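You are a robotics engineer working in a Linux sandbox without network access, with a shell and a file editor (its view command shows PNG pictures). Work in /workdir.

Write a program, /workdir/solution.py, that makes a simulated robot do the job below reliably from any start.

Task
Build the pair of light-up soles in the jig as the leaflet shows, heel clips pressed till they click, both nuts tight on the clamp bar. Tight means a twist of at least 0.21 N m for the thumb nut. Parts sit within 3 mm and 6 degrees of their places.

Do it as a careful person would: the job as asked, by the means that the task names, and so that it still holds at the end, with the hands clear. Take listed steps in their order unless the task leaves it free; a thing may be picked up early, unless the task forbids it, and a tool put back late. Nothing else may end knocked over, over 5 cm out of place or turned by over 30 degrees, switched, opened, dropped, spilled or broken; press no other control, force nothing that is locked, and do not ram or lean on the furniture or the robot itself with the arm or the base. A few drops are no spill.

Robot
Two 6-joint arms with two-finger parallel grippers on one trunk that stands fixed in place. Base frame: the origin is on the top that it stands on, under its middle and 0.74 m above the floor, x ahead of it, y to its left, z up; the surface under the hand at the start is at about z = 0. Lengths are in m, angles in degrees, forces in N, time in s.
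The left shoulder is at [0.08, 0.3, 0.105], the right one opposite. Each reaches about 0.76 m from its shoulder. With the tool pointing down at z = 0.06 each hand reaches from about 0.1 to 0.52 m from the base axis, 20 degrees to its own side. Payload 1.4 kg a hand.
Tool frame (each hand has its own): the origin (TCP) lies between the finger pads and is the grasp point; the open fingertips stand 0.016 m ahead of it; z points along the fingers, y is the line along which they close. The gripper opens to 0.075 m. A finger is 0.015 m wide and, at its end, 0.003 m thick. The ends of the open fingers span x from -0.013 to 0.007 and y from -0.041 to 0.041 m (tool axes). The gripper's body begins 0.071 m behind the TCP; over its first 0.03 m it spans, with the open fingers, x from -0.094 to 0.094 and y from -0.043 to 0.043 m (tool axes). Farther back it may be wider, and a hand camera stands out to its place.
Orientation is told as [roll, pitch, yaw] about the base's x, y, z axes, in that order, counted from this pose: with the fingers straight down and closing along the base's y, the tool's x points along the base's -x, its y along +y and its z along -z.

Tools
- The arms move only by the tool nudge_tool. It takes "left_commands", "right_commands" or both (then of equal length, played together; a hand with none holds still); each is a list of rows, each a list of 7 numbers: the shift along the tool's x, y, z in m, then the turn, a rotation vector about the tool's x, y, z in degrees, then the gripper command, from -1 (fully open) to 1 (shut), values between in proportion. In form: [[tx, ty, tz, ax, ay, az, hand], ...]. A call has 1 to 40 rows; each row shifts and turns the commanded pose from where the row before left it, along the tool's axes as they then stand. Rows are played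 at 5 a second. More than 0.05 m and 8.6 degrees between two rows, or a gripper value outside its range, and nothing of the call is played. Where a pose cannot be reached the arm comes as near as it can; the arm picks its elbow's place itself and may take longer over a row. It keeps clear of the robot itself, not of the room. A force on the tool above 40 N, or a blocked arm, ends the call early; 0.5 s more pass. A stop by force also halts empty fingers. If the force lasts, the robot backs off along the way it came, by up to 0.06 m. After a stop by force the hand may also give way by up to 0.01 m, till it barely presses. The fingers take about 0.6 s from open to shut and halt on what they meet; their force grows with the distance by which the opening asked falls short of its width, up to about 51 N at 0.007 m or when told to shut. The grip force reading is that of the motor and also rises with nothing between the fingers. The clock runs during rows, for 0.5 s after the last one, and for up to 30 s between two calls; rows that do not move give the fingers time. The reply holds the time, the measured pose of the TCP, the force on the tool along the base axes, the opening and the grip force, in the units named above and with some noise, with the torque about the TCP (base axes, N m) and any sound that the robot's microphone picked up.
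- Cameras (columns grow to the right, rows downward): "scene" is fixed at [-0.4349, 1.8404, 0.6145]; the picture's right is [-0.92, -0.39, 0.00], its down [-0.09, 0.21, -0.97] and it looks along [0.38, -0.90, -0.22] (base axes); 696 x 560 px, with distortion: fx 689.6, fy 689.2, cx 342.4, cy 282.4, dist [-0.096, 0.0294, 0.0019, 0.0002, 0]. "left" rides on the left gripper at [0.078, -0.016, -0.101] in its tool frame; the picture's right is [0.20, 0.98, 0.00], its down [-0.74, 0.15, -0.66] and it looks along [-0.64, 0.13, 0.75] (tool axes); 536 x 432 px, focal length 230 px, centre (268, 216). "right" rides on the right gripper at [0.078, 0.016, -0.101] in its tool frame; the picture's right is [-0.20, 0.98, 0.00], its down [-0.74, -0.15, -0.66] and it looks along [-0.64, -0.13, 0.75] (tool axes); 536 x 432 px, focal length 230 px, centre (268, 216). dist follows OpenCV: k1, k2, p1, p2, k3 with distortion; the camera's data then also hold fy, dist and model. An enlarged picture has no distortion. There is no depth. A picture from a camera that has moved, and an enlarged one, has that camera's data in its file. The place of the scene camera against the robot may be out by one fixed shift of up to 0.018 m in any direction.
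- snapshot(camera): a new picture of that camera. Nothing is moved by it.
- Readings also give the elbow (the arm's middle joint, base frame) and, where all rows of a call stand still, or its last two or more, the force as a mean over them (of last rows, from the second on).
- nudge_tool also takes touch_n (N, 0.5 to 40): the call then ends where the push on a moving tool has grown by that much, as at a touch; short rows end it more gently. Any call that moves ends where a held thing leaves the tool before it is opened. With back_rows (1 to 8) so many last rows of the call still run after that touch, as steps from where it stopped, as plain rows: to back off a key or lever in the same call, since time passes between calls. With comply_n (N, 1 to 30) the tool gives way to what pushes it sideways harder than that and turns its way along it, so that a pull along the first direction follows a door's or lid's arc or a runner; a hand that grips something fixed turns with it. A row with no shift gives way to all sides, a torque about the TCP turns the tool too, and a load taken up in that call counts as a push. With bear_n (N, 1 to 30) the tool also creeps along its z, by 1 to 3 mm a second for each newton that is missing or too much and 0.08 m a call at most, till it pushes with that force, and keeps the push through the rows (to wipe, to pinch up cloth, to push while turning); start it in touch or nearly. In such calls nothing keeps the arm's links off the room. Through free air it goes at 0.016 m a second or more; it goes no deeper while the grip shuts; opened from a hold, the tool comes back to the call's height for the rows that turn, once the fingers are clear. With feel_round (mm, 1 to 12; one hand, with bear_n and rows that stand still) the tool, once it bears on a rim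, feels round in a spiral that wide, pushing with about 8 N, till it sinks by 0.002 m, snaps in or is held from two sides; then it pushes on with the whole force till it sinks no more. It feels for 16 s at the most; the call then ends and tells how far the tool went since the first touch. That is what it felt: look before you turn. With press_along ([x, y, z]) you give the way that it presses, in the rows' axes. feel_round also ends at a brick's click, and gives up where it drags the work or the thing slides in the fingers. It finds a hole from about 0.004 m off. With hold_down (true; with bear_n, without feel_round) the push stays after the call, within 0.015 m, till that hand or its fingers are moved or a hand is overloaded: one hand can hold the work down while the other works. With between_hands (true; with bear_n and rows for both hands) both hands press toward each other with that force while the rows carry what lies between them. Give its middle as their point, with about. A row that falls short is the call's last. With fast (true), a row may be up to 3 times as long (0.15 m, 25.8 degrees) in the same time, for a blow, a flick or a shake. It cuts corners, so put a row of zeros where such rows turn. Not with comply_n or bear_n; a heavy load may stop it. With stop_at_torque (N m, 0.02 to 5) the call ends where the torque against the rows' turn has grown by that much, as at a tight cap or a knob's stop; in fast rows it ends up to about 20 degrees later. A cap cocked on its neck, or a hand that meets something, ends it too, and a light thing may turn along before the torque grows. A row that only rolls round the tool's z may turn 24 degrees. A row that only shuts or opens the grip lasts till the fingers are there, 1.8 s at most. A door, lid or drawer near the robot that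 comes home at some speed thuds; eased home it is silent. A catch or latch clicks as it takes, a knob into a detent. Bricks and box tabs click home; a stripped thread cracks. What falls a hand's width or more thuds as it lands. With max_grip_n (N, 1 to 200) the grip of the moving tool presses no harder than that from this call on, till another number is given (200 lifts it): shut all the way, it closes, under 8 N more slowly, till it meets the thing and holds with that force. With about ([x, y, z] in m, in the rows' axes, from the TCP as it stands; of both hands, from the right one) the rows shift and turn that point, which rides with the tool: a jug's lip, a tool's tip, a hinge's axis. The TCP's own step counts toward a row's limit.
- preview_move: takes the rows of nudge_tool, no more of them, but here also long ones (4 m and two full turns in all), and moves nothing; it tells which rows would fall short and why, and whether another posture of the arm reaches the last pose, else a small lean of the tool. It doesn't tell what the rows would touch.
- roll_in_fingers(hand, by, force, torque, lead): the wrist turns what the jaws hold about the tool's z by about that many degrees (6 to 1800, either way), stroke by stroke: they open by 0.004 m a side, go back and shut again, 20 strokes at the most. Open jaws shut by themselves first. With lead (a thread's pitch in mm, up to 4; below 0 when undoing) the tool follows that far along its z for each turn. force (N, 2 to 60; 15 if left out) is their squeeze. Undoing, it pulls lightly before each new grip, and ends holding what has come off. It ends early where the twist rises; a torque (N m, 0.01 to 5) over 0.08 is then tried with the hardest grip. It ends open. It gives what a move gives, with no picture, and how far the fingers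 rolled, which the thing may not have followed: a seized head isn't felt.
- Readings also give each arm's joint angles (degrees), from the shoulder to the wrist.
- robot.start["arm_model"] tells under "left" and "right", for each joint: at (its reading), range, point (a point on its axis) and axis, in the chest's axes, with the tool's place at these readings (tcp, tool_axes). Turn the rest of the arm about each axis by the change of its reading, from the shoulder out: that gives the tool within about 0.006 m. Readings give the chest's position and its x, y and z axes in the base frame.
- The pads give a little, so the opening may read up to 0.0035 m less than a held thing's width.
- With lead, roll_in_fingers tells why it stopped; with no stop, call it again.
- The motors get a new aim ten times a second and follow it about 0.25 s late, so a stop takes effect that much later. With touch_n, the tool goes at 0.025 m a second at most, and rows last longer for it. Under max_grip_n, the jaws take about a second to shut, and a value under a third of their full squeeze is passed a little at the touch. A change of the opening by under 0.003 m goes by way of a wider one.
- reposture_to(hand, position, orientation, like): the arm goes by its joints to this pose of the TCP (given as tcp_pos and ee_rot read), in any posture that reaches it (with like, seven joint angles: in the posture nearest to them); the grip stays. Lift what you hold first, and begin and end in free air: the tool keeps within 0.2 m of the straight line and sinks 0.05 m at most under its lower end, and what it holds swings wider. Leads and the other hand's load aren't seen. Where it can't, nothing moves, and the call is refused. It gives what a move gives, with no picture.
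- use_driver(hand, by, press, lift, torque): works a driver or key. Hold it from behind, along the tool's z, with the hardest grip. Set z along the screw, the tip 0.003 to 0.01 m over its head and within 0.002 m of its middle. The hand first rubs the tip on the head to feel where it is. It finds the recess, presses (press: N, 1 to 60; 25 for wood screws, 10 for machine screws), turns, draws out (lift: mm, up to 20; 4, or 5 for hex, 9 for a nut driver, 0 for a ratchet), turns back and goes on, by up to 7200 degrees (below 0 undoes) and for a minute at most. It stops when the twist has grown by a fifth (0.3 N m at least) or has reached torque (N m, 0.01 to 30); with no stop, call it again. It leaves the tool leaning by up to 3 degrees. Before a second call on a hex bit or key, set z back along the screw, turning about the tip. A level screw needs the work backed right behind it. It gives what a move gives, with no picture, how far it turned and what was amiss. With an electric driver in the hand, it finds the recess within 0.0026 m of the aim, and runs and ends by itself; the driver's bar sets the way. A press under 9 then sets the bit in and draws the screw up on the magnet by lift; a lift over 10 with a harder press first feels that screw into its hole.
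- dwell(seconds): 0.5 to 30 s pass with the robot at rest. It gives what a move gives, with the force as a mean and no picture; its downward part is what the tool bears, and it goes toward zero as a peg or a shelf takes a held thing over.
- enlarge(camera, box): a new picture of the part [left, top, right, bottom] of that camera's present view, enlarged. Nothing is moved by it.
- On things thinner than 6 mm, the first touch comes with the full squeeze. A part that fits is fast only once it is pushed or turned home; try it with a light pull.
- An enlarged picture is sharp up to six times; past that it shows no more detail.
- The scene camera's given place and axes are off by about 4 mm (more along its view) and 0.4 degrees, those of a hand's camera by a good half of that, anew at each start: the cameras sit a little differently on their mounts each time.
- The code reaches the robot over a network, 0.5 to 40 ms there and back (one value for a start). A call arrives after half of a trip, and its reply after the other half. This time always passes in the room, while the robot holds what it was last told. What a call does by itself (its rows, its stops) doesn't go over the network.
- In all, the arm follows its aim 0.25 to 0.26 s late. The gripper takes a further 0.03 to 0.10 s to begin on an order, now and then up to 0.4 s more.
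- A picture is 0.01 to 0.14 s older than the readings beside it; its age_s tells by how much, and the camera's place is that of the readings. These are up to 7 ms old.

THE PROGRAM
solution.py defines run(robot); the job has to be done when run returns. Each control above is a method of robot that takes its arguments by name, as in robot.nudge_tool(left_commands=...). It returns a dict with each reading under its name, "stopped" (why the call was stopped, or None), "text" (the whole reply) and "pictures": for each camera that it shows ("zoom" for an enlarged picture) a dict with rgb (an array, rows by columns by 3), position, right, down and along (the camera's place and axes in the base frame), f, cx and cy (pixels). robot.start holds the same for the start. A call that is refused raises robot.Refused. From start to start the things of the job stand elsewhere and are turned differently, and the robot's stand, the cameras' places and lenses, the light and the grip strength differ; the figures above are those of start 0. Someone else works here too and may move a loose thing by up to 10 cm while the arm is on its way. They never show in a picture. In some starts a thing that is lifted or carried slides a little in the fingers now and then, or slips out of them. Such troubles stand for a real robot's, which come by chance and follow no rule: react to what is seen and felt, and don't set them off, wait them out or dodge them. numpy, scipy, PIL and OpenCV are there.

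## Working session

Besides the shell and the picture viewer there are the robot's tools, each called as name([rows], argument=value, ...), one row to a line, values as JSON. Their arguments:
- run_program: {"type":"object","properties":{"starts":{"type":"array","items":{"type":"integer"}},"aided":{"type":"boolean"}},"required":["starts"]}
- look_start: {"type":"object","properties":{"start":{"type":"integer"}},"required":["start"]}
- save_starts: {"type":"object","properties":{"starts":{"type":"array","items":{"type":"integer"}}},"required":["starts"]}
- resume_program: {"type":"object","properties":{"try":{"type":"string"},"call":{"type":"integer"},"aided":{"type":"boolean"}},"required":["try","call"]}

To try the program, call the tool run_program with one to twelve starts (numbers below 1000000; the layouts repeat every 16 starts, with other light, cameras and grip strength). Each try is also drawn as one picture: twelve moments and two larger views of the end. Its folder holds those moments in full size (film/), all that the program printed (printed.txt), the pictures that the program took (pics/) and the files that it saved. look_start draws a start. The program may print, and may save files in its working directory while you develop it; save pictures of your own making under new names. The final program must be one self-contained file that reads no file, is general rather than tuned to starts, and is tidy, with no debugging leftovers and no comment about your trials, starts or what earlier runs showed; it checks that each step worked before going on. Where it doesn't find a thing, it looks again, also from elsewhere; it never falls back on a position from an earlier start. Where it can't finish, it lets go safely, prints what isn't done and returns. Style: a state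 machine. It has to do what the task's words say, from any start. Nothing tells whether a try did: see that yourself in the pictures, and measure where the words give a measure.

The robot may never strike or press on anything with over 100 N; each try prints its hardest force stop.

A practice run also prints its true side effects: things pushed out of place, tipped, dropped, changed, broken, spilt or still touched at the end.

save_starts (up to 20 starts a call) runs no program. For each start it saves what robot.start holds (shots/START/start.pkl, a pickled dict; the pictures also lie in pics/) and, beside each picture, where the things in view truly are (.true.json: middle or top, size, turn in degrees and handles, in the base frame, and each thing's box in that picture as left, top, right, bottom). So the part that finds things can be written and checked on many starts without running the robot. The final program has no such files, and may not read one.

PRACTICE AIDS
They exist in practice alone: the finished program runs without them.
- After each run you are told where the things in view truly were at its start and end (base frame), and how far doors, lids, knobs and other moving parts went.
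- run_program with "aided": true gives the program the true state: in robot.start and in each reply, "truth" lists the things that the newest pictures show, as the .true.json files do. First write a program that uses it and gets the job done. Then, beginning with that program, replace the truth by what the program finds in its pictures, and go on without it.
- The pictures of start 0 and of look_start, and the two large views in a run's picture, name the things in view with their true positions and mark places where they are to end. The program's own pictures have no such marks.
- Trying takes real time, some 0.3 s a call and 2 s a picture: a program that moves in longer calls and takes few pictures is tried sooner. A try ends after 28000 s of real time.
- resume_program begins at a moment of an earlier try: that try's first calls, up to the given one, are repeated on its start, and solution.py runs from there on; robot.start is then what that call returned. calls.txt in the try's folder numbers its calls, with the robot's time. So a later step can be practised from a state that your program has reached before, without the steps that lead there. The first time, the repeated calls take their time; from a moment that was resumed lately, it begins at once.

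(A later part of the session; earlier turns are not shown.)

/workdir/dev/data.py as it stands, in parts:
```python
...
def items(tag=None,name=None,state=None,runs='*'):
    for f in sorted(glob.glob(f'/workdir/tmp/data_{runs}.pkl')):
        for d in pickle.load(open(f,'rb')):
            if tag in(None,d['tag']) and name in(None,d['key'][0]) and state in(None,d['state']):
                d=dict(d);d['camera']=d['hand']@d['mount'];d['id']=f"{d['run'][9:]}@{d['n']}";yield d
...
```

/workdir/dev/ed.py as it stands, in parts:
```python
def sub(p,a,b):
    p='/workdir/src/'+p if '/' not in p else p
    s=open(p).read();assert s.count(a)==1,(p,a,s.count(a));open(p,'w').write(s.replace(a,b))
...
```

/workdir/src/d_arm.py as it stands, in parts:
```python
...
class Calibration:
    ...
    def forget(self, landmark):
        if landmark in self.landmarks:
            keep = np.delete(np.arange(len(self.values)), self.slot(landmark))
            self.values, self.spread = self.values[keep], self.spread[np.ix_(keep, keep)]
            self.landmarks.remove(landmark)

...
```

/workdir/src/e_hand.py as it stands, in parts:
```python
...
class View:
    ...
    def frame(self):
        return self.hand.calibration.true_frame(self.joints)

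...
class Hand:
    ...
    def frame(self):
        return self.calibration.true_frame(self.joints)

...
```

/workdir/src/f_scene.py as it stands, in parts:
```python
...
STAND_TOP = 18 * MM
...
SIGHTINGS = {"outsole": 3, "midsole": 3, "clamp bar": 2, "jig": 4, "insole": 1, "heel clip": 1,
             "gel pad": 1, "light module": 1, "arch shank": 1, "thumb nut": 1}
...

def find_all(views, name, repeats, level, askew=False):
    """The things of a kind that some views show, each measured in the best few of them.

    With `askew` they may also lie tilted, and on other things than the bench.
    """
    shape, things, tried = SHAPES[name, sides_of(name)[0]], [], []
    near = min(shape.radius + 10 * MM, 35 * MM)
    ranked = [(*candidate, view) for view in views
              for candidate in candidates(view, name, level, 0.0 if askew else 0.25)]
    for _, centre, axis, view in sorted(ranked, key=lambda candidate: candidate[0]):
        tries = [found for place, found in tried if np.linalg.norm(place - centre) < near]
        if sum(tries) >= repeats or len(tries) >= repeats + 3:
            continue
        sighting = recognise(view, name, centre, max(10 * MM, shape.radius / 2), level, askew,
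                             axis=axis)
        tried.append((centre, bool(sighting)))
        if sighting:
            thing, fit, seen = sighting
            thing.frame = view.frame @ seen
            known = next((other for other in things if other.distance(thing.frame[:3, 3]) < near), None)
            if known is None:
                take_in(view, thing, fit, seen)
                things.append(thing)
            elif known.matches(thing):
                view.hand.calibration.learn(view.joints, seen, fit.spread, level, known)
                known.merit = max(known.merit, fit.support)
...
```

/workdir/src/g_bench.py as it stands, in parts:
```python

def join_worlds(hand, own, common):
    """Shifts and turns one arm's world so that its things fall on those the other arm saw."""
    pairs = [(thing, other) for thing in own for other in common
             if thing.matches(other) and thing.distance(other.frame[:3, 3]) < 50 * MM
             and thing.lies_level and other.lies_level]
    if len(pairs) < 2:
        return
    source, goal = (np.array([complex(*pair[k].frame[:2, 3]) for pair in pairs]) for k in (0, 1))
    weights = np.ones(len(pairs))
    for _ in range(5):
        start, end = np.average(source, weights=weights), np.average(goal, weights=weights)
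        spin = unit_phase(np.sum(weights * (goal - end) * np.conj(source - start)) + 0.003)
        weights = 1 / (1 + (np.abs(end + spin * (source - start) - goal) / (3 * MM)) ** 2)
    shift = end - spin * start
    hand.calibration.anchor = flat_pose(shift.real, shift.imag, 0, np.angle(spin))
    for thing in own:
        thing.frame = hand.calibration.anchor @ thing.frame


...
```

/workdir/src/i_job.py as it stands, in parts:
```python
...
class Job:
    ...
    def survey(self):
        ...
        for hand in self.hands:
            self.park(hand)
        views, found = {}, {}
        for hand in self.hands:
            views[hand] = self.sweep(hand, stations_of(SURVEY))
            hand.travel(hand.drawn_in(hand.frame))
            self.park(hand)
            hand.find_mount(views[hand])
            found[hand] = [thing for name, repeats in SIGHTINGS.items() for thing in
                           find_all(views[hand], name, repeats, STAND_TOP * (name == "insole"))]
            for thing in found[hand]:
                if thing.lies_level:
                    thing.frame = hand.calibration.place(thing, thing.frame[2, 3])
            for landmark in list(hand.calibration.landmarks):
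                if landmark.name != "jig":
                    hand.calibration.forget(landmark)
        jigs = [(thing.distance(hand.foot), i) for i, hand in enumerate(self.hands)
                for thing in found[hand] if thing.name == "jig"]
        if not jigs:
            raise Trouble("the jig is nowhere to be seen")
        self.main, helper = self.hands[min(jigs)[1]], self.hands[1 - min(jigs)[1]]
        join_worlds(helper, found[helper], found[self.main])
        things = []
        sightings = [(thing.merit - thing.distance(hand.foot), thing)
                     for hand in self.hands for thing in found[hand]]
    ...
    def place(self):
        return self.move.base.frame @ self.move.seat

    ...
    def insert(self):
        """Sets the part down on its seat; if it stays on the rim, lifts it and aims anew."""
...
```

```bash
cd /workdir; sed -n 70,181p src/d_arm.py; cat dev/t_cal.py dev/jobrun.py
```

```text
    def joints_at(self, frame):
        """As `solve`, refined so that `chain` gives the same frame back."""
        joints = self.solve(frame)[0]
        miss = difference(self.chain(joints)[0], frame)
        return joints + np.linalg.lstsq(self.slopes(joints, frame[:3, 3]), miss, rcond=1e-2)[0]


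class Calibration:
    """Learns how far a hand truly is from where the motors say, from things seen lying level.

    The unknowns are six joint offsets, the give of four joints under the arm's weight, the height
    and tilt of the arm's foot, a shift and turn of the hand, and the place and yaw of each
    landmark: a thing that has not moved between its sightings.
    """
    OFFSETS, GIVE, FOOT, HAND = slice(0, 6), slice(6, 10), slice(10, 13), slice(13, 19)
    PLAY = np.array([0.1, 0.05, 0.05, 0.08, 0.08, 0.08]) * DEG

    def __init__(self, linkage):
        self.linkage, self.landmarks, self.anchor = linkage, [], np.eye(4)
        self.values = np.r_[np.zeros(6), np.array([0.07, 0, 0.65, 0.7]) * DEG,
                            -2 * MM, 0, -0.7 * DEG, np.zeros(6)]
        self.spread = np.diag(np.square(np.r_[
            np.array([0.3, 0.7, 0.8, 3, 2, 2, 0.08, 0.15, 0.15, 0.25]) * DEG,
            3 * MM, 0.5 * DEG, 0.8 * DEG, np.array([1, 1, 1]) * MM, np.full(3, 0.3 * DEG)]))

    def torques(self, joints):
        frame, points, axes = self.linkage.chain(joints)
        masses = np.array([points[2], points[3], apply(frame, [0, 0, 0.106])])
        weights = np.array([[0.7, 0.4, 1], [0, 0.4, 1], [0, 0, 1], [0, 0, 1]])
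        levers = weights @ masses - weights.sum(1)[:, None] * points[1:5]
        return np.sum(np.cross(levers, -9.81 * UP) * axes[1:5], 1)

    def errors(self, joints, values):
        return values[self.OFFSETS] + np.r_[0, values[self.GIVE] * self.torques(joints), 0]

    def ends(self, values):
        """What comes before the first joint and after the last one."""
        foot = pose(None, self.linkage.foot)
        lean = moved(np.eye(4), np.r_[0, 0, values[self.FOOT], 0])
        return self.anchor @ foot @ lean @ inverse(foot), moved(np.eye(4), values[self.HAND])

    def true_frame(self, joints, values=None):
        values = self.values if values is None else values
        before, after = self.ends(values)
        return before @ self.linkage.chain(joints + self.errors(joints, values))[0] @ after

    def joints_for(self, frame):
        """The joint readings at which the hand truly has this pose."""
        before, after = self.ends(self.values)
        joints = self.linkage.joints_at(inverse(before) @ frame @ inverse(after))
        return joints - self.errors(joints - self.values[self.OFFSETS], self.values)

    def room(self, frames):
        """How far the joints, true and as read, stay from their limits at these true poses."""
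        before, after = self.ends(self.values)
        joints, reached = self.linkage.solve(inverse(before) @ frames @ inverse(after))
        errors, doubt = self.values[self.OFFSETS], 2 * np.sqrt(np.diag(self.spread)[self.OFFSETS])
        low = self.linkage.limits[:, 0] + np.maximum(errors + doubt, 0)
        high = self.linkage.limits[:, 1] + np.minimum(errors - doubt, 0)
        return np.where(reached, np.minimum(joints - low, high - joints).min(-1), -np.pi)

    def slopes(self, joints, values, point):
        """How a point of the hand truly shifts and turns with each unknown."""
        point = apply(inverse(self.anchor), point)
        by_joint = self.linkage.slopes(joints + self.errors(joints, values), point)
        frame, level = inverse(self.anchor) @ self.true_frame(joints, values), np.eye(3)[:2]
        return np.c_[by_joint, by_joint[:, 1:5] * self.torques(joints), np.r_[UP, 0, 0, 0],
                     np.c_[np.cross(level, point - self.linkage.foot), level].T,
                     np.r_[frame[:3, :3], np.zeros((3, 3))],
                     np.c_[np.cross(frame[:3, :3].T, point - frame[:3, 3]), frame[:3, :3].T].T,
                     np.zeros((6, 3 * len(self.landmarks)))]

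    def slot(self, landmark):
        return self.HAND.stop + 3 * self.landmarks.index(landmark) + np.arange(3)

    def place(self, landmark, height):
        x, y, yaw = self.values[self.slot(landmark)]
        return flat_pose(x, y, height, yaw)

    def forget(self, landmark):
        if landmark in self.landmarks:
            keep = np.delete(np.arange(len(self.values)), self.slot(landmark))
            self.values, self.spread = self.values[keep], self.spread[np.ix_(keep, keep)]
            self.landmarks.remove(landmark)

    def learn(self, joints, seen, spread, height, landmark):
        """Takes in a thing's pose in the grip frame; False if that does not fit what is known."""
        guess = self.true_frame(joints) @ seen
        if landmark not in self.landmarks:
            self.landmarks.append(landmark)
            self.values = np.r_[self.values, guess[:2, 3], yaw_of(guess)]
            self.spread = block_diag(self.spread, 0.01 * np.eye(3))
        slot = self.slot(landmark)
        axes, play = np.kron(np.eye(2), guess[:3, :3]), self.linkage.slopes(joints, guess[:3, 3])
        noise = (2 * axes @ spread @ axes.T + (play * self.PLAY ** 2) @ play.T
                 + np.diag(np.square([0.3 * MM] * 3 + [0.06 * DEG] * 3)))
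        values = self.values
        for _ in range(2):
            frame = self.true_frame(joints, values) @ seen
            x, y, yaw = values[slot]
            yaw = yaw_of(frame) - wrap(yaw_of(frame) - yaw, np.pi)
            slopes = self.slopes(joints, values, frame[:3, 3])
            slopes[[0, 1, 5], slot] = -1
            miss = difference(flat_pose(x, y, height, yaw), frame)
            surprise = slopes @ (values - self.values) - miss
            weight = np.linalg.inv(slopes @ self.spread @ slopes.T + noise)
            gain = self.spread @ slopes.T @ weight
            values = self.values + gain @ surprise
        if surprise @ weight @ surprise > 35:
            return False
        self.values, self.spread = values, self.spread - gain @ slopes @ self.spread
        return True
"""replays the survey of a run, printing each lesson"""
from jobrun import *
def survey(run,verbose=True):
    os.makedirs('/workdir/tmp/off',exist_ok=True);os.chdir('/workdir/tmp/off')
    rb=Counting(Replay(run));job=Job(rb);JOB[0]=job
    snaps=[n for n in sorted(rb.r.tr) if rb.r.tr[n][0]=='snapshot']
    def sweep(hand,stations):
        vs=[]
        for s in stations: n=snaps.pop(0);rb.r.n=n-1;vs.append(hand.view());NUM[tuple(vs[-1].joints)]=n
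        return vs
    job.sweep=sweep;job.park=lambda h:0
    for h in job.hands: h.travel=lambda *a,**k:0
    job.survey();return job
NUM={};L=[]
learn=Calibration.learn
def l2(c,joints,seen,spread,height,lm):
    g=c.true_frame(joints)@seen;r=learn(c,joints,seen,spread,height,lm)
    L.append((c,joints,seen,spread,height,lm,r))
    if V[0]: print(NUM.get(tuple(joints)),lm.name,lm.side,r,'guess',show(g),'d',mm(np.linalg.norm(seen[:3,3])),'off',(c.values[:6]/DEG).round(1),mm(c.values[10]))
    return r
Calibration.learn=l2;V=[0]
if __name__=='__main__':
    V[0]=1;survey(sys.argv[1])
from devrun import *
import traceback
def wrapf(obj,name,after):
    f=getattr(obj,name)
    def g(*a,**k):
        r=f(*a,**k);after(r,*a,**k);return r
    setattr(obj,name,g)
JOB=[None];VERB=[1]
def extra(r): return (r['stopped'] or '')+' '.join(l for l in r['text'].split('\n') if not l.startswith(('left_','right_','time_s','chest','left joints','right joints')))[:260]
def relof(h):
    j=JOB[0];m=j.move
    if m is not None and h.load is not None and m.final: return 'rel '+str(show(inverse(m.base.frame@m.seat)@h.frame@h.hold))
    return 'at '+str(show(h.frame))
def p_play(r,h,aims,rest=0,**o):
    e=extra(r)
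    if o or e: log(f'   [{h.robot.n}] {h.name[0]} {o}',relof(h),'F',h.force,'T',h.twist,'gap',mm(h.gap),e)
wrapf(Hand,'play',p_play)
wrapf(Hand,'settle',lambda r,h,f,*a,**k: VERB[0] and log(f'   [{h.robot.n}] settled',d6(difference(f,h.frame))))
FITS=[];LAST=[None]
def p_fit(r,pics,bodies,pivot,doubt,reach,others=(),start=None):
    FITS.append(r);r.change=r.frame@inverse(pivot);LAST[0]=r.all=(pics,bodies,others,r)
wrapf(base,'fit_edges',p_fit)
def pic(tag):
    pics,bodies,others,r=LAST[0]
    ims=[draw(p,[(s,r.change@f) for s,f in bodies],others,scale=1.5) for p in pics]
    savepic(f'v{JOB[0].robot.n:04d}_{tag}',np.hstack([cv2.resize(i,(804,648)) for i in ims]))
def p_g(tag):
    def f(r,j,view,*a,**k):
        if FITS:
            b=max(FITS,key=lambda x:x.support)
            if VERB[0]: log(f'   [{j.robot.n}] {tag} n={len(FITS)} sup {b.support:.2f} seen {b.seen:.0f} step',d6(b.step),(relof(view.hand) if tag=='jig' and view.hand.load else ''))
            LAST[0]=b.all
            if b.support<.75 or VERB[0]>1: pic(tag)
        FITS.clear()
    return f
def p_gauge(r,j,view,things,doubt,*a,**k):
    thing=things[0];b=r[0];LAST[0]=b.all;log(f'   [{j.robot.n}] gauge {thing.name} z{doubt[2]} sup {b.support:.2f} seen {b.seen:.0f} step',d6(b.step))
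    if b.support<.75 or VERB[0]>1: pic(thing.name.split()[-1]+str(doubt[2]))
    FITS.clear()
wrapf(Job,'gauge',p_gauge)
wrapf(Job,'take_aim',lambda r,j:log('        ->',relof(j.main)))
for n,t in(('gauge_load','load'),('spot','spot')):
    if hasattr(Job,n): wrapf(Job,n,p_g(t))
wrapf(Job,'look',lambda *a,**k:FITS.clear())
def p_print(*a): print(*a);log('!!',*a)
base.print=p_print
def drive(robot,ck=None,until=lambda j:False):
    if ck: robot,job=restore(robot,ck if ck[0]=='/' else '/workdir/runs/'+ck)
    else: robot=Counting(robot);job=Job(robot)
    JOB[0]=job
    while job.state and not until(job):
        m=job.move
        log(f'== {job.state} {job.step} [{robot.n}] t={robot.t:.0f}',(f'{m.hand.name} {"final" if m.final else show(m.goal)[[0,1,5]]} thing {show(m.thing.frame)} grasp {show(m.grasp.frame)} gap {mm(m.gap)}' if job.state=='approach' else ''))
        try:
            job.state=job.advance()
            if job.state=='recover' and LAST[0]: pic('trouble')
        except Exception as e:
            log(traceback.format_exc());print('CRASH',job.state,job.step,repr(e))
            break
        if job.state: save(robot,job,f'{robot.n}_{job.state}')
    log('END',job.state,job.step,f't={robot.t:.0f} cpu={time.process_time():.0f}')
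    return job

def offline(run,ck,**k):
    """replays a run's trace from a checkpoint, in tmp/off"""
    os.makedirs('/workdir/tmp/off',exist_ok=True);os.chdir('/workdir/tmp/off');os.system('rm -f *')
    try: return drive(Replay(run,int(ck.split('_')[0])),f'{run}/ck_{ck}.pkl',**k)
    except EndOfTrace as e: print('end of trace',e);return JOB[0]

base.log=log;base.show=show;base.savepic=savepic
```

```bash
cd /workdir/dev; time python3 t_cal.py 033_start82 2>&1 | head -90
```

```text
38 outsole 1 True guess [263.84  52.8    2.01   1.82   0.08   1.57] d 132.4 off [-0.  -0.  -0.  -1.5 -0.7  0.1] -2.3
4 outsole -1 True guess [267.19 450.19  -2.98   0.1    0.62  -1.69] d 198.3 off [-0.   0.1 -0.1 -1.4 -1.1 -0. ] -2.0
36 outsole 1 True guess [260.29  45.18  -0.42  -0.29   0.05   1.53] d 135.4 off [ 0.   0.2 -0.1 -1.5 -0.9  2.3] -2.0
30 outsole -1 True guess [270.68 456.64  -0.42   0.52   0.01   0.28] d 168.2 off [ 0.   0.2 -0.1 -1.5 -1.   2.3] -2.1
20 outsole -1 True guess [269.78 456.19  -0.46   0.17  -0.13   0.58] d 145.7 off [ 0.   0.2 -0.1 -1.6 -1.   2.3] -1.8
14 outsole 1 True guess [261.57  41.91  -0.01  -0.14   0.14   4.  ] d 183.8 off [ 0.   0.2 -0.1 -1.6 -1.   2.3] -1.9
16 outsole -1 True guess [271.08 457.59  -1.48   0.6   -0.12   0.31] d 243.1 off [ 0.   0.2 -0.1 -1.6 -1.   2.3] -1.9
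20 midsole 1 True guess [242.02 547.3    0.06   0.32   0.1    1.48] d 165.3 off [ 0.   0.2 -0.1 -1.6 -1.   2.3] -1.8
18 midsole 1 True guess [242.22 547.36   0.3    0.15   0.15   1.44] d 232.1 off [ 0.   0.2 -0.  -1.6 -1.   2.3] -1.9
26 midsole 1 True guess [243.02 546.73   0.34   0.2    0.03   1.36] d 127.4 off [ 0.   0.2 -0.1 -1.7 -1.1  2.2] -1.8
38 midsole -1 True guess [251.44 -59.09   0.39  -0.08   0.19   2.81] d 138.9 off [ 0.   0.2 -0.1 -1.7 -1.   2.2] -1.8
36 midsole -1 True guess [251.28 -59.03   0.3   -0.04   0.06   3.01] d 191.8 off [ 0.   0.3 -0.1 -1.7 -1.   2.3] -1.9
14 midsole -1 True guess [252.09 -58.79   0.06  -0.22   0.1    3.1 ] d 259.9 off [ 0.   0.2 -0.1 -1.7 -1.   2.2] -1.9
32 clamp bar 0 True guess [454.38 220.8   -0.63  -1.45  -1.    92.24] d 153.3 off [ 0.   0.2 -0.  -1.7 -1.   2.2] -1.8
44 clamp bar 0 True guess [452.48 222.3    0.15  -0.    -0.3   92.52] d 177.1 off [ 0.   0.2  0.2 -2.  -1.   2.3] -0.7
30 clamp bar 0 True guess [454.39 221.01  -0.51  -1.45  -0.97  92.38] d 238.7 off [ 0.   0.2  0.2 -2.  -1.   2.3] -0.6
16 clamp bar 0 True guess [456.03 221.96  -1.44  -1.87  -0.83  92.07] d 219.6 off [ 0.   0.2  0.2 -2.  -1.   2.3] -0.4
12 clamp bar 0 True guess [461.19 218.26  -3.14  -1.43  -2.71  93.35] d 346.6 off [ 0.   0.2  0.3 -2.  -1.   2.3] -0.2
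16 jig 0 True guess [286.59 245.85  -0.2   -0.04   0.15  -0.03] d 142.3 off [ 0.   0.2  0.3 -2.  -1.   2.3] -0.2
14 jig 0 True guess [286.74 245.7   -0.01   0.03   0.08  -0.1 ] d 167.1 off [ 0.   0.1  0.3 -2.  -1.   2.3] -0.2
8 jig 0 True guess [286.47 245.01  -0.2    0.01   0.05  -0.27] d 134.5 off [ 0.   0.1  0.3 -2.  -1.   2.4] -0.1
10 jig 0 True guess [286.68 244.61   0.28   0.06  -0.15  -0.25] d 205.9 off [ 0.   0.1  0.4 -2.  -1.   2.4] 0.1
52 insole 1 True guess [187.7  684.39  17.81  -0.12   0.18   2.15] d 165.6 off [ 0.   0.1  0.4 -2.  -1.   2.4] 0.0
40 insole -1 True guess [ 203.18 -162.51   18.14    0.1     0.05    9.01] d 168.7 off [ 0.   0.1  0.4 -2.  -1.   2.4] -0.0
38 insole -1 True guess [ 202.97 -163.05   18.1    -0.28    0.01    8.81] d 197.2 off [ 0.   0.1  0.4 -2.  -1.   2.4] 0.0
20 insole 1 True guess [187.05 684.24  18.21   0.36   0.14   2.33] d 259.0 off [ 0.   0.1  0.3 -2.  -1.   2.4] -0.2
52 heel clip 0 True guess [345.67 756.61  -2.35   0.82   0.29 101.5 ] d 179.1 off [ 0.   0.2  0.3 -1.9 -1.   2.4] -0.5
40 heel clip 0 True guess [ 385.52 -211.45   -0.68   -0.39    0.28  170.31] d 221.2 off [ 0.   0.2  0.3 -1.9 -1.   2.4] -0.5
52 gel pad 0 True guess [349.11 650.99   1.41   0.3   -0.76  42.18] d 165.0 off [ 0.   0.2  0.3 -1.9 -1.   2.4] -0.4
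42 gel pad 0 True guess [498.3  -72.49  -0.19  -0.5   -0.87  33.13] d 197.1 off [ 0.   0.2  0.3 -2.  -1.   2.4] -0.4
48 light module 0 True guess [493.59 485.55  -1.26  -0.54  -1.15  88.6 ] d 159.6 off [ 0.   0.2  0.3 -2.  -1.   2.4] -0.3
42 light module 0 True guess [458.92  -3.7   -0.68  -0.94  -0.1  152.23] d 162.7 off [ 0.   0.1  0.3 -2.  -1.   2.4] -0.3
42 arch shank 0 True guess [380.6  -42.84  -0.38  -0.48   0.35 167.16] d 159.6 off [ 0.   0.1  0.4 -2.  -1.   2.4] -0.3
46 arch shank 0 True guess [476.03 400.05  -0.55  -0.06  -0.24  29.79] d 187.4 off [ 0.   0.1  0.4 -2.  -1.   2.4] -0.3
44 thumb nut 0 True guess [467.17  49.88   1.07  -0.47  -0.05   0.62] d 179.6 off [ 0.   0.1  0.4 -2.  -1.   2.4] -0.3
48 thumb nut 0 True guess [554.68 519.26  -0.54  -0.01   0.02  -0.66] d 184.6 off [ 0.   0.1  0.3 -2.  -1.   2.4] -0.3
94 outsole -1 True guess [240.74  42.9   17.36  -9.38   6.97   4.82] d 143.6 off [  0.    0.6   0.3 -10.3   0.7  -0.5] -5.3
90 outsole 1 False guess [299.99  91.84  -5.85   8.07  -5.41   4.68] d 196.5 off [  0.    0.6   0.3 -10.3   0.7  -0.5] -5.3
92 midsole -1 False guess [273.3    3.23 -17.79   8.19  -2.78   3.56] d 128.5 off [  0.    0.6   0.3 -10.3   0.7  -0.5] -5.3
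90 midsole -1 False guess [292.44 -10.88 -14.81   6.72  -5.73   3.52] d 144.1 off [  0.    0.6   0.3 -10.3   0.7  -0.5] -5.3
66 insole -1 True guess [ 224.02 -100.61    1.63    6.52   -2.91    9.36] d 135.2 off [-0.   0.4  0.9 -8.1 -0.5 -0.9] -6.8
68 insole -1 False guess [ 229.31 -128.25    8.96    1.81   -0.07   11.45] d 129.1 off [-0.   0.4  0.9 -8.1 -0.5 -0.9] -6.8
88 heel clip 0 True guess [ 417.   -186.56   -8.56   -4.92    1.68  161.76] d 115.5 off [-0.   0.3  1.2 -7.  -2.4 -0.8] -7.4
96 gel pad 0 True guess [510.11 -26.05   2.26   1.69  -2.17  33.89] d 181.5 off [ 0.   0.2  1.1 -6.7 -2.4 -0.6] -7.3
96 light module 0 True guess [468.64  40.24   3.59  -1.97  -1.6  153.24] d 161.0 off [ 0.   0.1  1.1 -6.4 -2.2 -0.6] -7.3
90 arch shank 0 True guess [385.21  -4.5    0.76  -1.38  -2.71 169.79] d 143.9 off [ 0.   0.1  1.2 -6.2 -2.1 -0.5] -7.3
96 thumb nut 0 True guess [479.53  93.63   1.71   1.09  -1.21   0.09] d 187.0 off [ 0.   0.   1.2 -6.1 -2.1 -0.5] -7.4
94 thumb nut 0 False guess [456.1   93.78  -1.39   1.93  -0.17   4.18] d 230.9 off [ 0.   0.   1.2 -6.1 -2.1 -0.5] -7.4
real	1m23.283s
user	1m17.107s
sys	0m5.010s
```

```bash
cd /workdir; cp -r src bak/src6; cat dev/ed.py; python3 - <<'E'
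import sys;sys.path.insert(0,'dev')
from ed import *
sub('src/f_scene.py','''def find_all(views, name, repeats, level, askew=False):
    """The things of a kind that some views show, each measured in the best few of them.

    With `askew` they may also lie tilted, and on other things than the bench.
    """''','''def find_all(views, name, repeats, level, askew=False, least=0.7):
    """The things of a kind that some views show, each measured in the best few of them.

    With `askew` they may also lie tilted, and on other things than the bench.
    """''')
sub('src/f_scene.py','''                             axis=axis)
        tried.append((centre, bool(sighting)))
        if sighting:
''','''                             axis=axis)
        tried.append((centre, bool(sighting) and sighting[1].support > least))
        if tried[-1][1]:
''')
sub('src/f_scene.py','''def join_worlds(''','''def take_stock(views):
    """All the things that one hand's views show; the hand learns its own errors from them.

    It learns the gross ones first, and only from parts that it sees beyond doubt.
    """
    calibration = views[0].hand.calibration
    for name in SIGHTINGS:
        if not calibration.landmarks:
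            find_all(views, name, 1, STAND_TOP * (name == "insole"), least=0.9)
    for landmark in list(calibration.landmarks):
        calibration.forget(landmark)
    things = [thing for name, repeats in SIGHTINGS.items()
              for thing in find_all(views, name, repeats, STAND_TOP * (name == "insole"))]
    for thing in things:
        if thing.lies_level:
            thing.frame = calibration.place(thing, thing.frame[2, 3])
    for landmark in list(calibration.landmarks):
        if landmark.name != "jig":
            calibration.forget(landmark)
    return things


def join_worlds(''')
sub('src/i_job.py','''            found[hand] = [thing for name, repeats in SIGHTINGS.items() for thing in
                           find_all(views[hand], name, repeats, STAND_TOP * (name == "insole"))]
            for thing in found[hand]:
                if thing.lies_level:
                    thing.frame = hand.calibration.place(thing, thing.frame[2, 3])
            for landmark in list(hand.calibration.landmarks):
                if landmark.name != "jig":
                    hand.calibration.forget(landmark)
''','''            found[hand] = take_stock(views[hand])
''')
E
cd dev; (time python3 t_cal.py 033_start82 2>&1 | awk 'NR<5 || NR>36') 
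```

```text
def sub(p,a,b):
    p='/workdir/src/'+p if '/' not in p else p
    s=open(p).read();assert s.count(a)==1,(p,a,s.count(a));open(p,'w').write(s.replace(a,b))
def between(p,a,b,new):
    p='/workdir/src/'+p if '/' not in p else p
    s=open(p).read();i=s.index(a);j=s.index(b,i) if b else len(s);open(p,'w').write(s[:i]+new+s[j:])
38 outsole 1 True guess [263.84  52.8    2.01   1.82   0.08   1.57] d 132.4 off [-0.  -0.  -0.  -1.5 -0.7  0.1] -2.3
4 outsole -1 True guess [267.19 450.19  -2.98   0.1    0.62  -1.69] d 198.3 off [-0.   0.1 -0.1 -1.4 -1.1 -0. ] -2.0
36 outsole 1 True guess [260.29  45.18  -0.42  -0.29   0.05   1.53] d 135.4 off [ 0.   0.2 -0.1 -1.5 -0.9  2.3] -2.0
30 outsole -1 True guess [270.68 456.64  -0.42   0.52   0.01   0.28] d 168.2 off [ 0.   0.2 -0.1 -1.5 -1.   2.3] -2.1
94 outsole -1 True guess [240.74  42.9   17.36  -9.38   6.97   4.82] d 143.6 off [  0.    0.6   0.3 -10.3   0.7  -0.5] -5.3
90 outsole 1 False guess [299.99  91.84  -5.85   8.07  -5.41   4.68] d 196.5 off [  0.    0.6   0.3 -10.3   0.7  -0.5] -5.3
92 midsole -1 False guess [273.3    3.23 -17.79   8.19  -2.78   3.56] d 128.5 off [  0.    0.6   0.3 -10.3   0.7  -0.5] -5.3
90 midsole -1 False guess [292.44 -10.88 -14.81   6.72  -5.73   3.52] d 144.1 off [  0.    0.6   0.3 -10.3   0.7  -0.5] -5.3
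66 insole -1 True guess [ 224.02 -100.61    1.63    6.52   -2.91    9.36] d 135.2 off [-0.   0.4  0.9 -8.1 -0.5 -0.9] -6.8
68 insole -1 False guess [ 229.31 -128.25    8.96    1.81   -0.07   11.45] d 129.1 off [-0.   0.4  0.9 -8.1 -0.5 -0.9] -6.8
88 heel clip 0 True guess [ 417.   -186.56   -8.56   -4.92    1.68  161.76] d 115.5 off [-0.   0.3  1.2 -7.  -2.4 -0.8] -7.4
96 gel pad 0 True guess [510.11 -26.05   2.26   1.69  -2.17  33.89] d 181.5 off [ 0.   0.2  1.1 -6.7 -2.4 -0.6] -7.3
96 light module 0 True guess [468.64  40.24   3.59  -1.97  -1.6  153.24] d 161.0 off [ 0.   0.1  1.1 -6.4 -2.2 -0.6] -7.3
90 arch shank 0 True guess [385.21  -4.5    0.76  -1.38  -2.71 169.79] d 143.9 off [ 0.   0.1  1.2 -6.2 -2.1 -0.5] -7.3
96 thumb nut 0 True guess [479.53  93.63   1.71   1.09  -1.21   0.09] d 187.0 off [ 0.   0.   1.2 -6.1 -2.1 -0.5] -7.4
94 thumb nut 0 False guess [456.1   93.78  -1.39   1.93  -0.17   4.18] d 230.9 off [ 0.   0.   1.2 -6.1 -2.1 -0.5] -7.4Traceback (most recent call last):
  File "<stdin>", line 19, in <module>
  File "/workdir/dev/ed.py", line 3, in sub
    s=open(p).read();assert s.count(a)==1,(p,a,s.count(a));open(p,'w').write(s.replace(a,b))
                            ^^^^^^^^^^^^^
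AssertionError: ('src/f_scene.py', 'def join_worlds(', 0)

real	1m26.545s
user	1m20.575s
sys	0m5.040s
```

```bash
cd /workdir; cat >> src/f_scene.py <<'E'


def take_stock(views):
    """All the things that one hand's views show; the hand learns its own errors from them.

    It learns the gross ones first, and only from parts that it sees beyond doubt.
    """
    calibration = views[0].hand.calibration
    for name in SIGHTINGS:
        if not calibration.landmarks:
            find_all(views, name, 1, STAND_TOP * (name == "insole"), least=0.9)
    for landmark in list(calibration.landmarks):
        calibration.forget(landmark)
    things = [thing for name, repeats in SIGHTINGS.items()
              for thing in find_all(views, name, repeats, STAND_TOP * (name == "insole"))]
    for thing in things:
        if thing.lies_level:
            thing.frame = calibration.place(thing, thing.frame[2, 3])
    for landmark in list(calibration.landmarks):
        if landmark.name != "jig":
            calibration.forget(landmark)
    return things
E
python3 - <<'E'
import sys;sys.path.insert(0,'dev')
from ed import *
sub('src/i_job.py','''            found[hand] = [thing for name, repeats in SIGHTINGS.items() for thing in
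                           find_all(views[hand], name, repeats, STAND_TOP * (name == "insole"))]
            for thing in found[hand]:
                if thing.lies_level:
                    thing.frame = hand.calibration.place(thing, thing.frame[2, 3])
            for landmark in list(hand.calibration.landmarks):
                if landmark.name != "jig":
                    hand.calibration.forget(landmark)
''','''            found[hand] = take_stock(views[hand])
''')
E
tail -32 src/f_scene.py | head -8; cd dev; (time python3 t_cal.py 033_start82 2>&1 | awk 'NR<5 || NR>37') 
```

```text
            if known is None:
                take_in(view, thing, fit, seen)
                things.append(thing)
            elif known.matches(thing):
                view.hand.calibration.learn(view.joints, seen, fit.spread, level, known)
                known.merit = max(known.merit, fit.support)
            elif fit.support > known.merit:
                take_in(view, thing, fit, seen)
38 outsole 1 True guess [263.84  52.8    2.01   1.82   0.08   1.57] d 132.4 off [-0.  -0.  -0.  -1.5 -0.7  0.1] -2.3
4 outsole -1 True guess [267.19 450.19  -2.98   0.1    0.62  -1.69] d 198.3 off [-0.   0.1 -0.1 -1.4 -1.1 -0. ] -2.0
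30 outsole -1 True guess [271.41 462.37  -0.56   0.57   0.1   -2.07] d 168.2 off [ 0.   0.2 -0.1 -1.5 -1.   2.3] -2.1
38 outsole 1 True guess [261.08  41.16   0.13   0.04   0.11   3.79] d 132.4 off [ 0.   0.2 -0.1 -1.5 -1.   2.3] -2.2
48 thumb nut 0 True guess [554.5  519.26  -0.57  -0.01   0.03  -0.62] d 184.5 off [ 0.   0.2  0.3 -1.9 -1.   2.4] -0.3
92 outsole 1 True guess [246.3   49.41  -0.45   2.44   1.62   3.31] d 139.2 off [ 0.  -0.  -0.   1.4  2.2 -0.1] -1.6
92 outsole 1 True guess [252.23  35.62   0.     0.08   0.04   3.28] d 139.2 off [ 0.  -0.  -0.   1.4  2.3 -0.1] -1.6
90 outsole 1 True guess [250.85  36.58   1.35  -0.19   0.35   3.28] d 192.4 off [-0.   0.1 -0.2  0.8  2.5 -0.1] -1.1
66 outsole 1 True guess [255.95  39.19  -0.9    1.12  -0.31   2.88] d 218.1 off [-0.   0.3 -0.3  0.9  2.6 -0.3] -0.5
90 midsole -1 True guess [245.89 -62.12   2.09  -0.44   0.27   2.84] d 144.7 off [-0.   0.3 -0.2  0.7  2.8 -0.2] -0.9
92 midsole -1 True guess [247.38 -61.95   1.87  -0.43   0.38   2.89] d 128.7 off [ 0.   0.4 -0.1  0.5  2.6 -0.2] -1.2
68 midsole -1 True guess [246.25 -61.56   0.37   0.12   0.25   2.65] d 183.6 off [-0.   0.2  0.   0.5  2.6 -0.1] -1.3
94 clamp bar 0 True guess [454.76 218.72  -4.71  -2.21  -2.86  92.96] d 274.8 off [0.  0.1 0.1 0.4 2.6 0. ] -1.4
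96 clamp bar 0 True guess [453.65 218.59  -2.69  -2.07  -2.44  92.23] d 292.6 off [0.  0.1 0.2 0.4 2.7 0.1] -1.4
94 jig 0 True guess [284.55 242.4   -0.36  -0.23   0.19  -0.79] d 229.2 off [0.  0.3 0.1 0.4 2.7 0.1] -1.7
68 insole -1 True guess [ 196.54 -165.99   19.08    0.34   -0.24    7.99] d 135.0 off [0.  0.1 0.2 0.4 2.7 0.1] -2.0
88 heel clip 0 True guess [ 379.89 -216.11   -1.39    0.99   -0.42  168.12] d 122.8 off [ 0.  -0.   0.2  0.4  2.6  0.1] -2.0
98 gel pad 0 True guess [492.65 -79.41   1.66   0.63  -1.04  32.48] d 169.9 off [0.  0.  0.1 0.4 2.7 0.1] -2.0
96 light module 0 True guess [454.87 -10.1   -0.83  -1.19  -1.23 152.14] d 160.8 off [0.  0.  0.1 0.4 2.7 0.1] -1.9
90 arch shank 0 True guess [376.05 -47.28  -0.56  -0.69  -0.47 166.46] d 146.4 off [0.  0.  0.1 0.4 2.7 0.1] -1.9
96 thumb nut 0 True guess [464.42  42.26   0.05   0.31  -0.1   -0.39] d 176.6 off [0.  0.  0.1 0.4 2.7 0.1] -1.9
real	1m27.327s
user	1m22.504s
sys	0m5.387s
```

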